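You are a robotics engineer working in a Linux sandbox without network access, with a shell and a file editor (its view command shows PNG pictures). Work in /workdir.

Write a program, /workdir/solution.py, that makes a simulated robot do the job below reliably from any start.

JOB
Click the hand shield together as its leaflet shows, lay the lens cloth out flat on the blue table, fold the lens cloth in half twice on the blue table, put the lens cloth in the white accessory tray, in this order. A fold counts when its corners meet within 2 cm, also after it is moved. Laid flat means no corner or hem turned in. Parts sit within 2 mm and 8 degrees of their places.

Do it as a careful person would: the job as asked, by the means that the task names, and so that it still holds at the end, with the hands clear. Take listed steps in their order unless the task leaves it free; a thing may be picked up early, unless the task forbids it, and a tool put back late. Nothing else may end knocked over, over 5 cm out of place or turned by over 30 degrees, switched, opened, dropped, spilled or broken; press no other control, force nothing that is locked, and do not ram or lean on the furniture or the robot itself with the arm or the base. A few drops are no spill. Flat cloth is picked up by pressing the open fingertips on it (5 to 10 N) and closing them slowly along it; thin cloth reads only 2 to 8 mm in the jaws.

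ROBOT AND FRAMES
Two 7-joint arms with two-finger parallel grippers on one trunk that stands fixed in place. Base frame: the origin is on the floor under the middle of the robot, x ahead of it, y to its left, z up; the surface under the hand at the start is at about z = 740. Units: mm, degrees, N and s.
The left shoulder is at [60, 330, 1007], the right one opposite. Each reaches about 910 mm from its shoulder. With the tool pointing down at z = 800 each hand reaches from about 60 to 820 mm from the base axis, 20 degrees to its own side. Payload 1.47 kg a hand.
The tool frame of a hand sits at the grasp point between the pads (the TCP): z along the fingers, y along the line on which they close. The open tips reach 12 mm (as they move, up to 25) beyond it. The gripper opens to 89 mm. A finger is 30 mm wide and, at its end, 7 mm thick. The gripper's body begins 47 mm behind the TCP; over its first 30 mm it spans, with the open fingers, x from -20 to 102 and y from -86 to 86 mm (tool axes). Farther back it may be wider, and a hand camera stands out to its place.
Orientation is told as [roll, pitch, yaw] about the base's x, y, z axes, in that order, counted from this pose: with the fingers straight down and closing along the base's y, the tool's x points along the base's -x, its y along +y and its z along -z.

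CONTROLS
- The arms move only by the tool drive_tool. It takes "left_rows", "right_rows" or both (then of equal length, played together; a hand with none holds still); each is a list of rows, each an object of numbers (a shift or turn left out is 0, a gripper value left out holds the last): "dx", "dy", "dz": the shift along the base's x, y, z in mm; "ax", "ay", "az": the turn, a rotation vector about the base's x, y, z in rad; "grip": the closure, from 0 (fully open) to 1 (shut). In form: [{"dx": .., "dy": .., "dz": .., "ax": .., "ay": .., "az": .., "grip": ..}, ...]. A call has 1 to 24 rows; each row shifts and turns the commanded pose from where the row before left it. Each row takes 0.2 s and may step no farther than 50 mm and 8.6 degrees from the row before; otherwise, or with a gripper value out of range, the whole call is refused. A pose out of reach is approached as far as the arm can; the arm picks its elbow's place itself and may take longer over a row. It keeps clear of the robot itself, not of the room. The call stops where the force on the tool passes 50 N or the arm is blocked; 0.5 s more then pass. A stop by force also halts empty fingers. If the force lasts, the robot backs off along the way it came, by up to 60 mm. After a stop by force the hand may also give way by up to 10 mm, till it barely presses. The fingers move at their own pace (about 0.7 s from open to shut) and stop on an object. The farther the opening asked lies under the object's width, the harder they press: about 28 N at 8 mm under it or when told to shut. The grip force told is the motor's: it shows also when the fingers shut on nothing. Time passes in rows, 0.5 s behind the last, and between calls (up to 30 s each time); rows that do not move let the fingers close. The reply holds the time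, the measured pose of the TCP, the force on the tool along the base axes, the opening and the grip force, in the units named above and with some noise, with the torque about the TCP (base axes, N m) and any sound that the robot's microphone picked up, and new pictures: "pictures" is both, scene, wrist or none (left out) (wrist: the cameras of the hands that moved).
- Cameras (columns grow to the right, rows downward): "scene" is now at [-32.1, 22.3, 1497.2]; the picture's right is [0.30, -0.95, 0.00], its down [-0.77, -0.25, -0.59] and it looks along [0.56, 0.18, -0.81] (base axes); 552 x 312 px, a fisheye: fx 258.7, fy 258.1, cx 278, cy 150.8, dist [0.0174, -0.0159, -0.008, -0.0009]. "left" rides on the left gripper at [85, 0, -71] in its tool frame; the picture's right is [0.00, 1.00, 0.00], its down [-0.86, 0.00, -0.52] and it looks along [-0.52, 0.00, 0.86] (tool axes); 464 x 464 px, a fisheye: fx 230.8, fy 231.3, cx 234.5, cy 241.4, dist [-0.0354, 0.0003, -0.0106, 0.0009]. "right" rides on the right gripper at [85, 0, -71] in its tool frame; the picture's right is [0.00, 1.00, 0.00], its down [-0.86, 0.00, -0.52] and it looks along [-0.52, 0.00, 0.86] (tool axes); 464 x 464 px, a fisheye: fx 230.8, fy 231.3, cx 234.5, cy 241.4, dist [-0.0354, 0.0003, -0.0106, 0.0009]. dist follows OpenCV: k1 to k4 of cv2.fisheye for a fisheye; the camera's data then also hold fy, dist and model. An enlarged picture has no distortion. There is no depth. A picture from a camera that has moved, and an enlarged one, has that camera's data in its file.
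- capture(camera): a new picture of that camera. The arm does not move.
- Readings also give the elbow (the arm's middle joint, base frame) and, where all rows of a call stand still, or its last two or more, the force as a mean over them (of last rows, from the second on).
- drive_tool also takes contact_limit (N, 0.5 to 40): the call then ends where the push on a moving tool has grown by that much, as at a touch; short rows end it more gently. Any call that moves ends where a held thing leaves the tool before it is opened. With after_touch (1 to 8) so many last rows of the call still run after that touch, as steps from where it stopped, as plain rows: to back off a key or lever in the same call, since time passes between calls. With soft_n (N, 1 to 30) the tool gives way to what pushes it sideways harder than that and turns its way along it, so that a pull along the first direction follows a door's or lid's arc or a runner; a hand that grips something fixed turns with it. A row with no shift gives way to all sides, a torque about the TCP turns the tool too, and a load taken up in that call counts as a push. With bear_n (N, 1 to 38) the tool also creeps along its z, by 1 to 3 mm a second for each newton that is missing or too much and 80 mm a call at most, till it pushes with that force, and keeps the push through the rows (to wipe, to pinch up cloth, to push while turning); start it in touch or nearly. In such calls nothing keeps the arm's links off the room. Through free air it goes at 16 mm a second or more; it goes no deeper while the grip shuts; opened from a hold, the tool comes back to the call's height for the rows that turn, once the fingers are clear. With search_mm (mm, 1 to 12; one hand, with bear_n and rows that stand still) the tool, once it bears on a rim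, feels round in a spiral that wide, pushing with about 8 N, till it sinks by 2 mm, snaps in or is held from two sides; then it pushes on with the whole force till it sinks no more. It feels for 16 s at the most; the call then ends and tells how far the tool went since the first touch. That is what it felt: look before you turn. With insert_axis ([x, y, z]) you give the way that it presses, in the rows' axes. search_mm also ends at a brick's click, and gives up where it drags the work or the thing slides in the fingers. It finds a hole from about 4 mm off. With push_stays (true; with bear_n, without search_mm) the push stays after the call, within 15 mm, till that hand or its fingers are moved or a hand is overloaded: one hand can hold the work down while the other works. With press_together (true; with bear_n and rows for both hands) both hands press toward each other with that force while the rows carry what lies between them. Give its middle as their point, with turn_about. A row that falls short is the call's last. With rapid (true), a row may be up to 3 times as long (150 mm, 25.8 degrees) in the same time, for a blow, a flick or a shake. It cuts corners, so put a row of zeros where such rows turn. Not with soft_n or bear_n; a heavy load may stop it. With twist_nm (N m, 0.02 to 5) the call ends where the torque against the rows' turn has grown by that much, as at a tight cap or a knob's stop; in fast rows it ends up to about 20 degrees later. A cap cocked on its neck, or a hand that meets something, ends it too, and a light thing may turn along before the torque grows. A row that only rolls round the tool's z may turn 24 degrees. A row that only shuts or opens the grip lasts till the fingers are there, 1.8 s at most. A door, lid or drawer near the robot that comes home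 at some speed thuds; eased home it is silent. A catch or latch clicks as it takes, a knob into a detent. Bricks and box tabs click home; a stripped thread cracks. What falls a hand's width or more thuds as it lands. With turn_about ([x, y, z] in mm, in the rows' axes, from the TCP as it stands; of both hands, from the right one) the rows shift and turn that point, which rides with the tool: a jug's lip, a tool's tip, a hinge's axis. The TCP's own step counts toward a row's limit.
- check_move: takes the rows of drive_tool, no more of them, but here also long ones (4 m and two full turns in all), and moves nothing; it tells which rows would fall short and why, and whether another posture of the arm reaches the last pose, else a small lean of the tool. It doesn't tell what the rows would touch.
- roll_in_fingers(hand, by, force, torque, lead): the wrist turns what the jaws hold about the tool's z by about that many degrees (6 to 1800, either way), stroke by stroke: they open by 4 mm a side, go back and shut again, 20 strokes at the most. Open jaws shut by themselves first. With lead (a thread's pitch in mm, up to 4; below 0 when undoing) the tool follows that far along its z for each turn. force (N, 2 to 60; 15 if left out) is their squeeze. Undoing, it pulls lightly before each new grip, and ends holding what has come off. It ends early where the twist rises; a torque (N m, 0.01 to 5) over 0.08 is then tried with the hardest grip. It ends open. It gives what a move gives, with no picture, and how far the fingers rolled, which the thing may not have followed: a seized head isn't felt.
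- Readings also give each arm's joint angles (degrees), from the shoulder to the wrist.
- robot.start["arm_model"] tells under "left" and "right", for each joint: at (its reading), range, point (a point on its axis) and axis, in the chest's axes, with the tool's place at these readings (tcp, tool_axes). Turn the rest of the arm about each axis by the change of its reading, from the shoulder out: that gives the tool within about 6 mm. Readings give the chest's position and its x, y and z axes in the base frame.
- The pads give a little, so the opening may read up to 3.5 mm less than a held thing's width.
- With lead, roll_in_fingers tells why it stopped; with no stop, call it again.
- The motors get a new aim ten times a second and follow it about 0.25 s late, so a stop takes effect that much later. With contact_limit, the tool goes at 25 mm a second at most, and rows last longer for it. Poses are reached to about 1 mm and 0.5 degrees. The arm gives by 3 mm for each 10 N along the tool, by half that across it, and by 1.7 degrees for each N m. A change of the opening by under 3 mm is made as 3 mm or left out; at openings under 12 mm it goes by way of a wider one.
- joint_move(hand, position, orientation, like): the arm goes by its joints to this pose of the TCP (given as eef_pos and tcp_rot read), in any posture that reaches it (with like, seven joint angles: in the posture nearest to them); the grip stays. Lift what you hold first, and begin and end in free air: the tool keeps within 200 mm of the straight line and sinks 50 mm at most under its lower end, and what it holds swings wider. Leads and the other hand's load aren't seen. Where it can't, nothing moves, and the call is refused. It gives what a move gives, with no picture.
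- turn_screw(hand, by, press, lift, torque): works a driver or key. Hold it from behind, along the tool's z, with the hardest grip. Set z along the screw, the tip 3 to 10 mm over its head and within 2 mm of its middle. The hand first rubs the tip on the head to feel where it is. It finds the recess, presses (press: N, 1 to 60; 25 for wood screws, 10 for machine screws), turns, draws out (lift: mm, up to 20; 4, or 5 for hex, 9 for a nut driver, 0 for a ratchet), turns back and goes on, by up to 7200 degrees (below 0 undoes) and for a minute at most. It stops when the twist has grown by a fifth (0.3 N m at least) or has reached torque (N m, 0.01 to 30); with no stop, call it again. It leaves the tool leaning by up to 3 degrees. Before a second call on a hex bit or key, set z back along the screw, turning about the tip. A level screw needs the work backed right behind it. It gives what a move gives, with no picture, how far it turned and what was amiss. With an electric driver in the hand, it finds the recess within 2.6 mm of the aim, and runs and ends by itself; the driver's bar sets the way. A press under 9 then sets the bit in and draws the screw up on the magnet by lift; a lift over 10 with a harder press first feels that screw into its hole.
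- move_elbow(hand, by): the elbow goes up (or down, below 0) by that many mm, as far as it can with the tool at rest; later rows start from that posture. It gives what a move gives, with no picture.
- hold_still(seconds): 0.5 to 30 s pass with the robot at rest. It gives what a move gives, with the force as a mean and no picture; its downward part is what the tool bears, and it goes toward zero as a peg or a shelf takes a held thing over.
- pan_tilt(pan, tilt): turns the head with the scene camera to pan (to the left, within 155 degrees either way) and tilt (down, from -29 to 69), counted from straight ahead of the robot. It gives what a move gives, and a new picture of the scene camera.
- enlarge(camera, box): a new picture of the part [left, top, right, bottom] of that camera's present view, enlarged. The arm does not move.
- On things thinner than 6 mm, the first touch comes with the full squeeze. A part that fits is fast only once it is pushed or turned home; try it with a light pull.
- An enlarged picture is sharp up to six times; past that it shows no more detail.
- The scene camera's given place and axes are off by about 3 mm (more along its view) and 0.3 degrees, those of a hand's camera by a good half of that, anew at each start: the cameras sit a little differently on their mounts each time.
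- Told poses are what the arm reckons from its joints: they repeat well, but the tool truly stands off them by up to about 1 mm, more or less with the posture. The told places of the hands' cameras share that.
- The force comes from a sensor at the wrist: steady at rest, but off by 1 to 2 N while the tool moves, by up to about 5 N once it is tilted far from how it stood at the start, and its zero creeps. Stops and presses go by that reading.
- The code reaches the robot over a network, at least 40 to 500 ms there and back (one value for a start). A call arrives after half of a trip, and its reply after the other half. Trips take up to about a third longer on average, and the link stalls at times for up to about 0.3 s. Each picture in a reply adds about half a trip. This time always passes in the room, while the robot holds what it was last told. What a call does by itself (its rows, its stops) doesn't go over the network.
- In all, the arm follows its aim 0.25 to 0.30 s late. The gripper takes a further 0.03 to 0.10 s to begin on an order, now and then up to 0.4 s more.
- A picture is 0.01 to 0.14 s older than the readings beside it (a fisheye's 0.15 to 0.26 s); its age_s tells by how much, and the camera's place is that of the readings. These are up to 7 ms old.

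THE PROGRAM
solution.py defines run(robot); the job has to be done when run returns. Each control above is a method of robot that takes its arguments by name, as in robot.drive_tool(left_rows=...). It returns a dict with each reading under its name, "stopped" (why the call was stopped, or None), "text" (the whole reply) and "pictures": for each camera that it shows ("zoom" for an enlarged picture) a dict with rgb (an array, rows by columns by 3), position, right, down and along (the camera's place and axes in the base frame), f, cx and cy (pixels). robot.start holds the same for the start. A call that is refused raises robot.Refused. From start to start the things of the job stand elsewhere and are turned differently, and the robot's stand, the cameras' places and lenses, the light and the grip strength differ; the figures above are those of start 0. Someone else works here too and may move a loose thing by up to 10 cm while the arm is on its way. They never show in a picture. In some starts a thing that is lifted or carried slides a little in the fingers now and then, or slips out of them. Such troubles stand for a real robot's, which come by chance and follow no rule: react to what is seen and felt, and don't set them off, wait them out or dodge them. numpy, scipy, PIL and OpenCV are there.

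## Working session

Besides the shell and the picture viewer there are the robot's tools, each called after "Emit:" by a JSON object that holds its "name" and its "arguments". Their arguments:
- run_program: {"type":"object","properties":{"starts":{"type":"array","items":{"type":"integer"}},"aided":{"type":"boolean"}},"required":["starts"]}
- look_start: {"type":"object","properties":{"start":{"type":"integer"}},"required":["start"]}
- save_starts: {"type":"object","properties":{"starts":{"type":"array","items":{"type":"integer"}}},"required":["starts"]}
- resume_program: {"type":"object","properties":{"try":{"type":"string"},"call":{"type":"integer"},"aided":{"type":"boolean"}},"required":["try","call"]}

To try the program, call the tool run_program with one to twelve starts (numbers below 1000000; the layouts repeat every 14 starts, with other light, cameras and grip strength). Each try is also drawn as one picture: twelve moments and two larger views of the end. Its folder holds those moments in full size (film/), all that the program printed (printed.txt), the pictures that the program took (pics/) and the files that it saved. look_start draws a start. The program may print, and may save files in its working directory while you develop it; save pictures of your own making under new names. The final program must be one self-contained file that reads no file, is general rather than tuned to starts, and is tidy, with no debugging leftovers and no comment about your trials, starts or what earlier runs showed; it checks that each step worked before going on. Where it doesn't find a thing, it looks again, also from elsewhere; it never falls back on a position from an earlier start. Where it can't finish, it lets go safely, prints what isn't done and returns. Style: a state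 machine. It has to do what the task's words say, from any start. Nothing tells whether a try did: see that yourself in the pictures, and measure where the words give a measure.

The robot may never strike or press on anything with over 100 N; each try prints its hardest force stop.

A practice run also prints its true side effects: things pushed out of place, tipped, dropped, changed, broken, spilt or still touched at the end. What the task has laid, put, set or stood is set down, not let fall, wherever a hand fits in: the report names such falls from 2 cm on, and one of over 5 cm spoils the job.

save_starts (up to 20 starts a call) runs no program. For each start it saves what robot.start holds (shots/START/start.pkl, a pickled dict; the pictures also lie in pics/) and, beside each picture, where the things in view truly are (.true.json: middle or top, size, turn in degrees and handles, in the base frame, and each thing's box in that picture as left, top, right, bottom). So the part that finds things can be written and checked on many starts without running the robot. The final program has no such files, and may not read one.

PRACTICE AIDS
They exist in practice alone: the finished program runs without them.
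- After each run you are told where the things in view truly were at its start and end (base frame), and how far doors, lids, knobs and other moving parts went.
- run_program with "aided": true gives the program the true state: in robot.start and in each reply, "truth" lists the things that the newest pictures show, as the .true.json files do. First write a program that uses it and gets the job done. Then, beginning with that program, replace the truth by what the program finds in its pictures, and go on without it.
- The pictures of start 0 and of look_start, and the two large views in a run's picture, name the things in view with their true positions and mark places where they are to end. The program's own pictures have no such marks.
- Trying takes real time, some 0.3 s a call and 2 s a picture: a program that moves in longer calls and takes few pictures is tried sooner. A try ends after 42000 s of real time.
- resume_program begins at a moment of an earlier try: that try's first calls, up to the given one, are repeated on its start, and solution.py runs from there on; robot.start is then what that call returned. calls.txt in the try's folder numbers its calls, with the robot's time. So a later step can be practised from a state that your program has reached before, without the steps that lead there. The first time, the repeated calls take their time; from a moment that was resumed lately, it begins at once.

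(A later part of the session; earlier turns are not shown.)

```bash
cd /workdir; ls dev; wc -l dev/*.py
```

```text
a1.py
asm.py
asm_029.py
asm_only_032.py
base.py
c2.sh
cal.py
chk.py
cl.py
cl.sh
cl2.py
cl3.py
clear.py
core.py
core_029.py
core_old.py
dbg.py
e1.py
e10.py
e11.py
e12.py
e13.py
e14.py
e15.py
e16.py
e17.py
e18.py
e2.py
e3.py
e4.py
e5.py
e6.py
e7.py
e8.py
e9.py
edges.py
f2.py
fake.py
home_in.txt
ident.py
ids.py
lg.sh
mk.sh
mont.py
off.py
ov.py
sh2.py
shape.py
sv.py
t1.py
t10.py
t11.py
t12.py
t13.py
t2.py
t3.py
t4.py
t5.py
t6.py
t7.py
t8.py
t9.py
top_asm.py
v1.py
v10.py
v11.py
v12.py
v13.py
v14.py
v15.py
v16.py
v17.py
v2.py
v3.py
v4.py
v5.py
v6.py
v7.py
v8.py
v9.py
vis.py
vis_029.py
    86 dev/a1.py
   380 dev/asm.py
   329 dev/asm_029.py
  1163 dev/asm_only_032.py
    58 dev/base.py
    34 dev/cal.py
    11 dev/chk.py
   120 dev/cl.py
   321 dev/cl2.py
   320 dev/cl3.py
    39 dev/clear.py
   406 dev/core.py
   383 dev/core_029.py
   324 dev/core_old.py
    51 dev/dbg.py
    18 dev/e1.py
    54 dev/e10.py
    71 dev/e11.py
    72 dev/e12.py
    26 dev/e13.py
    46 dev/e14.py
    81 dev/e15.py
    95 dev/e16.py
    21 dev/e17.py
     7 dev/e18.py
    28 dev/e2.py
    26 dev/e3.py
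   107 dev/e4.py
    35 dev/e5.py
    29 dev/e6.py
    30 dev/e7.py
     8 dev/e8.py
    41 dev/e9.py
    96 dev/edges.py
    76 dev/f2.py
    42 dev/fake.py
    10 dev/ident.py
     6 dev/ids.py
    14 dev/mont.py
    22 dev/off.py
    17 dev/ov.py
    24 dev/sh2.py
    68 dev/shape.py
     9 dev/sv.py
    17 dev/t1.py
    26 dev/t10.py
    20 dev/t11.py
    13 dev/t12.py
    14 dev/t13.py
    12 dev/t2.py
     8 dev/t3.py
    15 dev/t4.py
    24 dev/t5.py
    10 dev/t6.py
    16 dev/t7.py
    18 dev/t8.py
    16 dev/t9.py
    86 dev/top_asm.py
    14 dev/v1.py
     9 dev/v10.py
    44 dev/v11.py
    25 dev/v12.py
    35 dev/v13.py
    14 dev/v14.py
    11 dev/v15.py
    17 dev/v16.py
    14 dev/v17.py
    29 dev/v2.py
    24 dev/v3.py
    21 dev/v4.py
    19 dev/v5.py
     8 dev/v6.py
    15 dev/v7.py
    10 dev/v8.py
    25 dev/v9.py
   240 dev/vis.py
   229 dev/vis_029.py
  6302 total
```

```bash
cd /workdir/dev; cat core.py
```

```text
import math
from enum import Enum

import cv2
import numpy as np
from scipy import ndimage, optimize
from scipy.spatial.transform import Rotation

DOWN = np.diag([-1.0, 1.0, -1.0])
UP = np.array([0.0, 0.0, 1.0])
CAMERA_IN_TOOL = np.array([85.0, 0.0, -71.0])
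STILL = [{}, {}]
TABLE = 740.0


class Trouble(Exception):
    """A step did not work."""


# ---------------------------------------------------------------- geometry

def unit(v):
    v = np.asarray(v, float)
    return v / max(np.linalg.norm(v), 1e-9)


def length(v):
    return float(np.linalg.norm(v))


def at(xy, z):
    return np.array([xy[0], xy[1], z], float)


def heading(degrees):
    return np.array([math.cos(math.radians(degrees)), math.sin(math.radians(degrees))])


def bearing(v):
    return math.degrees(math.atan2(v[1], v[0]))


def wrap(degrees, period=360.0):
    return (degrees + period / 2) % period - period / 2


def turn(axis, degrees):
    return Rotation.from_rotvec(unit(axis) * math.radians(degrees)).as_matrix()


def rotvec(matrix):
    return Rotation.from_matrix(matrix).as_rotvec()


def tool(yaw, lean=0.0, toward=0.0):
    """Fingers down, turned by yaw, then leant so that they point toward a bearing."""
    return turn(at(heading(toward - 90), 0), lean) @ turn(UP, yaw) @ DOWN


def frame(along, closing):
    """The tool's axes from the way the fingers point and the line on which they close."""
    z = unit(along)
    y = unit(closing - z * np.dot(closing, z))
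    return np.column_stack([np.cross(y, z), y, z])


def angles_of(axes):
    return [float(a) for a in Rotation.from_matrix(axes @ DOWN.T).as_euler("xyz", degrees=True)]


def grip_for(opening):
    return float(np.clip(1 - opening / 88.8, 0, 1))


class Pose:
    """Where a thing is: its origin and its axes."""

    def __init__(self, origin, axes=np.eye(3)):
        self.origin, self.axes = np.array(origin, float), axes

    @property
    def yaw(self):
        return bearing(self.axes[:, 0])

    @property
    def tilt(self):
        return math.degrees(math.acos(np.clip(self.axes[2, 2], -1, 1)))

    def __call__(self, points):
        return self.origin + np.asarray(points, float) @ self.axes.T

    def __matmul__(self, other):
        return Pose(self(other.origin), self.axes @ other.axes)

    def inverse(self):
        return Pose(-self.origin @ self.axes, self.axes.T)

    def nudged(self, by):
        """Shifted (mm) and turned (degrees) along its own axes."""
        return self @ Pose(by[:3], Rotation.from_rotvec(by[3:], degrees=True).as_matrix())


def level(xy, z, yaw):
    return Pose(at(xy, z), turn(UP, yaw))


# ---------------------------------------------------------------- cameras

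def project(pic, points):
    d = np.asarray(points, float) - pic["position"]
    x, y, z = d @ pic["right"], d @ pic["down"], d @ pic["along"]
    if pic.get("model") == "fisheye":
        r = np.maximum(np.hypot(x, y), 1e-9)
        t = np.arctan2(r, z)
        s = t * np.polyval(np.r_[pic["dist"][::-1], 1], t * t) / r
    else:
        s = 1 / np.maximum(z, 1e-6)
    return np.stack([pic["cx"] + pic["f"] * x * s, pic["cy"] + pic.get("fy", pic["f"]) * y * s], -1)


def rays(pic, pixels):
    pixels = np.asarray(pixels, float)
    x = (pixels[..., 0] - pic["cx"]) / pic["f"]
    y = (pixels[..., 1] - pic["cy"]) / pic.get("fy", pic["f"])
    z = np.ones_like(x)
    if pic.get("model") == "fisheye":
        r = np.maximum(np.hypot(x, y), 1e-9)
        t = r.copy()
        for _ in range(8):
            t = r / np.polyval(np.r_[pic["dist"][::-1], 1], np.minimum(t, 1.5) ** 2)
        x, y, z = x * np.sin(t) / r, y * np.sin(t) / r, np.cos(t)
    d = x[..., None] * pic["right"] + y[..., None] * pic["down"] + z[..., None] * pic["along"]
    return d / np.linalg.norm(d, axis=-1, keepdims=True)


def on_plane(pic, pixels, z):
    d = rays(pic, pixels)
    return pic["position"] + d * ((z - pic["position"][2]) / d[..., 2])[..., None]


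def mounted(pic, hand):
    """A hand camera's data with the tool at this pose."""
    return dict(pic, position=hand(CAMERA_IN_TOOL), right=hand.axes[:, 1],
                down=hand.axes @ [-0.856, 0, -0.517], along=hand.axes @ [-0.517, 0, 0.856])


def box_round(pic, points):
    """The part of the picture that holds these points."""
    pixels = project(pic, points)
    height, width = pic["rgb"].shape[:2]
    low = np.clip(pixels.min(0), 0, [width - 20, height - 20])
    high = np.clip(pixels.max(0), low + 20, [width, height])
    return [int(low[0]), int(low[1]), int(high[0]), int(high[1])]


def square(centre, half, z):
    return np.array([[centre[0] + a * half, centre[1] + b * half, z] for a in (-1, 0, 1) for b in (-1, 0, 1)])


class Plan:
    """A picture redrawn on a level plane as seen from above: rows run along x, columns along y."""

    def __init__(self, pic, centre, half, z, step=1.0):
        self.pic, self.z, self.step = pic, z, step
        half = np.broadcast_to(half, 2)
        self.origin = np.asarray(centre[:2], float) - half
        i, j = np.mgrid[:int(2 * half[0] / step) + 1, :int(2 * half[1] / step) + 1]
        self.x, self.y = self.origin[0] + i * step, self.origin[1] + j * step
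        pixels = project(pic, np.dstack([self.x, self.y, np.full(i.shape, z)])).astype(np.float32)
        height, width = pic["rgb"].shape[:2]
        self.seen = (pixels >= 0).all(2) & (pixels[..., 0] <= width - 1) & (pixels[..., 1] <= height - 1)
        self.rgb = cv2.remap(np.ascontiguousarray(pic["rgb"]), pixels[..., 0], pixels[..., 1], cv2.INTER_LINEAR)

    def place(self, cells):
        """Base x, y of (column, row) cells."""
        return self.origin + np.asarray(cells, float)[..., ::-1] * self.step

    def cell(self, xy):
        return ((np.asarray(xy, float)[..., :2] - self.origin) / self.step)[..., ::-1]


# ---------------------------------------------------------------- arms

class Kinematics:
    """The arm's own model: where the tool is for given joints, and the reverse."""

    def __init__(self, model, chest, chest_axes):
        axes = np.array(chest_axes, float).T
        self.zero = np.radians(model["at"])
        self.limits = np.radians(model["range"])
        self.points = np.array(model["point"]) @ axes.T + chest
        self.axes = np.array([unit(axes @ a) for a in model["axis"]])
        self.tcp = axes @ model["tcp"] + chest
        self.tool = axes @ np.array(model["tool_axes"]).T
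        self.shoulder = self.points[0]

    def forward(self, joints):
        spin, shift = np.eye(3), np.zeros(3)
        points, axes = [], []
        turns = Rotation.from_rotvec(self.axes * (joints - self.zero)[:, None]).as_matrix()
        for point, axis, step in zip(self.points, self.axes, turns):
            points.append(spin @ point + shift)
            axes.append(spin @ axis)
            shift = shift + spin @ (point - step @ point)
            spin = spin @ step
        return spin @ self.tcp + shift, spin @ self.tool, np.array(points), np.array(axes)

    def solve(self, position, axes, seed):
        """Joints near the seed that reach the pose, or None."""
        joints = np.array(seed, float)
        for _ in range(60):
            p, r, points, joint_axes = self.forward(joints)
            error = np.r_[(position - p) / 300, rotvec(axes @ r.T)]
            if length(error) < 1e-3:
                return joints
            jacobian = np.vstack([np.cross(joint_axes, p - points).T / 300, joint_axes.T])
            step = jacobian.T @ np.linalg.solve(jacobian @ jacobian.T + 2e-3 * np.eye(6), error)
            joints = joints + step * min(1, 0.4 / max(np.abs(step).max(), 1e-9))
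        return None

    def margin(self, joints):
        """Degrees left to the nearest joint limit or to the stretched elbow."""
        room = np.minimum(joints - self.limits[:, 0], self.limits[:, 1] - joints)
        return float(min(np.degrees(room).min(), np.degrees(joints[3]) - 22))

    def posture(self, position, axes):
        """Elbow-up joints for the pose, or None."""
        reach = position - self.shoulder
        first = math.radians(bearing(reach)) * self.axes[0][2]
        best = None
        for last in (-2.0, 0.0, 2.0):
            joints = self.solve(position, axes, [first, 0.3, 0, 1.7, 0, 1.2, last])
            if joints is not None:
                joints[6] = wrap(joints[6], 2 * math.pi)
                cost = abs(joints[2]) + abs(joints[4])
                if self.margin(joints) > 0 and (best is None or cost < best[0]):
                    best = cost, joints
        return None if best is None else best[1]

    def ease(self, hand):
        """The margin of the joints with the tool at this pose."""
        joints = self.posture(hand.origin, hand.axes)
        return -1.0 if joints is None else self.margin(joints)


class Arm:
    """One arm with its camera. It keeps track of the commanded pose, from which drive_tool's rows count."""

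    def __init__(self, rig, name):
        start = rig.robot.start
        self.rig, self.name, self.side = rig, name, 1 if name == "left" else -1
        self.model = Kinematics(start["arm_model"][name], np.array(start["chest position"]), start["chest axes"])
        self.lens, self.eye = None, CAMERA_IN_TOOL
        self.sync()

    def reading(self, key):
        return self.rig.last[f"{self.name}_{key}"]

    @property
    def position(self):
        return np.array(self.reading("eef_pos"), float)

    @property
    def axes(self):
        return Rotation.from_euler("xyz", self.reading("tcp_rot"), degrees=True).as_matrix() @ DOWN

    @property
    def pose(self):
        return Pose(self.position, self.axes)

    @property
    def joints(self):
        return np.radians(self.reading("joint angles"))

    @property
    def opening(self):
        return float(self.reading("grip_width"))

    @property
    def force(self):
        return np.array(self.reading("wrist_force"), float)

    @property
    def torque(self):
        return 1000 * np.array(self.reading("torque"), float)

    def holds(self, width):
        return abs(self.opening - width) < 4.5 and self.reading("grasp_force") > 6

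    @property
    def loaded(self):
        return self.opening > 15 and self.reading("grasp_force") > 6

    def sync(self):
        self.aim, self.aim_axes = self.position, self.axes

    def rows(self, position=None, axes=None, opening=None, speed=240.0, count=None):
        """Rows for a straight move from the commanded pose, which is moved on to its end."""
        position = self.aim if position is None else np.asarray(position, float)
        axes = self.aim_axes if axes is None else axes
        shift, spin = position - self.aim, rotvec(axes @ self.aim_axes.T)
        count = count or max(1, math.ceil(length(shift) / (0.2 * speed)), math.ceil(length(spin) / 0.145))
        row = dict(zip(("dx", "dy", "dz", "ax", "ay", "az"), map(float, np.r_[shift, spin] / count)))
        if opening is not None:
            row["grip"] = grip_for(opening)
        self.aim, self.aim_axes = position.copy(), axes
        return [dict(row) for _ in range(count)]

    def drive(self, rows, **options):
        return self.rig.drive({self: rows}, **options)

    def move(self, position=None, axes=None, opening=None, speed=240.0, **options):
        return self.drive(self.rows(position, axes, opening, speed), **options)

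    def home_in(self, goal):
        """Correct the command until the readings show the goal, along the tool's x."""
        for _ in range(3):
            way = goal.axes[:, 0]
            miss = (goal.origin - self.position) @ way
            if abs(miss) < 0.6:
                return
            self.drive(self.rows(self.aim + 0.7 * miss * way) + STILL)

    def feel(self, position, limit=4.0):
        """Move slowly; tells whether the tool touched something on the way."""
        return bool(self.move(position, speed=25, contact_limit=limit)["stopped"])

    def travel(self, position, axes, opening=None):
        """Go through free air to a pose, by the joints where a straight move would wind up the wrist."""
        position = np.asarray(position, float)
        goal = self.model.posture(position, axes)
        if goal is None:
            raise Trouble(f"the {self.name} hand does not reach {np.round(position)}")
        if np.abs(goal - self.joints)[[2, 4]].max() > 1.2 or not self.passable(position, axes):
            self.move(at(self.aim, max(self.aim[2], 910)))
            self.aim, self.aim_axes = at(position, max(position[2], 910)), axes
            self.rig.call([self], "joint_move", hand=self.name, position=self.aim.tolist(),
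                          orientation=angles_of(axes), like=np.degrees(goal).tolist())
            self.sync()
        self.drive(self.rows(position, axes, opening) + STILL)

    def passable(self, position, axes):
        """Whether the joints keep off their limits on the straight way to a pose."""
        joints, spin = self.joints, rotvec(axes @ self.aim_axes.T)
        count = max(1, math.ceil(length(position - self.aim) / 120), math.ceil(length(spin) / 0.5))
        for s in np.arange(1, count + 1) / count:
            joints = self.model.solve(self.aim + s * (position - self.aim),
                                      Rotation.from_rotvec(s * spin).as_matrix() @ self.aim_axes, joints)
            if joints is None or self.model.margin(joints) < 3:
                return False
        return True

    def park(self):
        self.travel([330, 480 * self.side, 1020], tool(180))

    def look(self, points=None):
        """A picture of the hand's camera, enlarged round the points if there are any."""
        if points is None:
            pic = self.rig.capture(self.name)
        else:
            pic = self.rig.enlarge(self.name, box_round(mounted(self.lens, self.pose), points))
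        return dict(pic, position=self.pose(self.eye))


class Rig:
    """The robot with its two arms and its latest readings."""

    def __init__(self, robot):
        self.robot, self.last, self.snapped = robot, robot.start, False
        self.arms = self.left, self.right = Arm(self, "left"), Arm(self, "right")

    def note(self, reply):
        self.last = {**self.last, **reply}
        self.snapped |= "snap" in reply["text"]
        return reply

    def call(self, arms, control, **arguments):
        """Use a control that moves these arms."""
        try:
            return self.note(getattr(self.robot, control)(**arguments))
        except self.robot.Refused as refusal:
            for arm in arms:
                arm.sync()
            raise Trouble(str(refusal)) from refusal

    def drive(self, plan, **options):
        """Play rows for one or both arms. Any stop but an expected touch is a Trouble."""
        count = max(len(rows) for rows in plan.values())
        plan = {arm: rows + [{}] * (count - len(rows)) for arm, rows in plan.items()}
        for first in range(0, count, 24):
            part = {f"{arm.name}_rows": rows[first:first + 24] for arm, rows in plan.items()}
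            reply = self.call(plan, "drive_tool", **part, **options)
            if reply["stopped"]:
                break
        for arm in plan:
            if reply["stopped"] or "bear_n" in options or length(arm.aim - arm.position) > 12 + length(arm.force):
                arm.sync()
        if reply["stopped"] and not ("contact_limit" in options and "changed by" in reply["stopped"]):
            raise Trouble(reply["stopped"])
        return reply

    def capture(self, camera):
        return self.robot.capture(camera=camera)["pictures"][camera]

    def enlarge(self, camera, box):
        return self.robot.enlarge(camera=camera, box=box)["pictures"]["zoom"]
```

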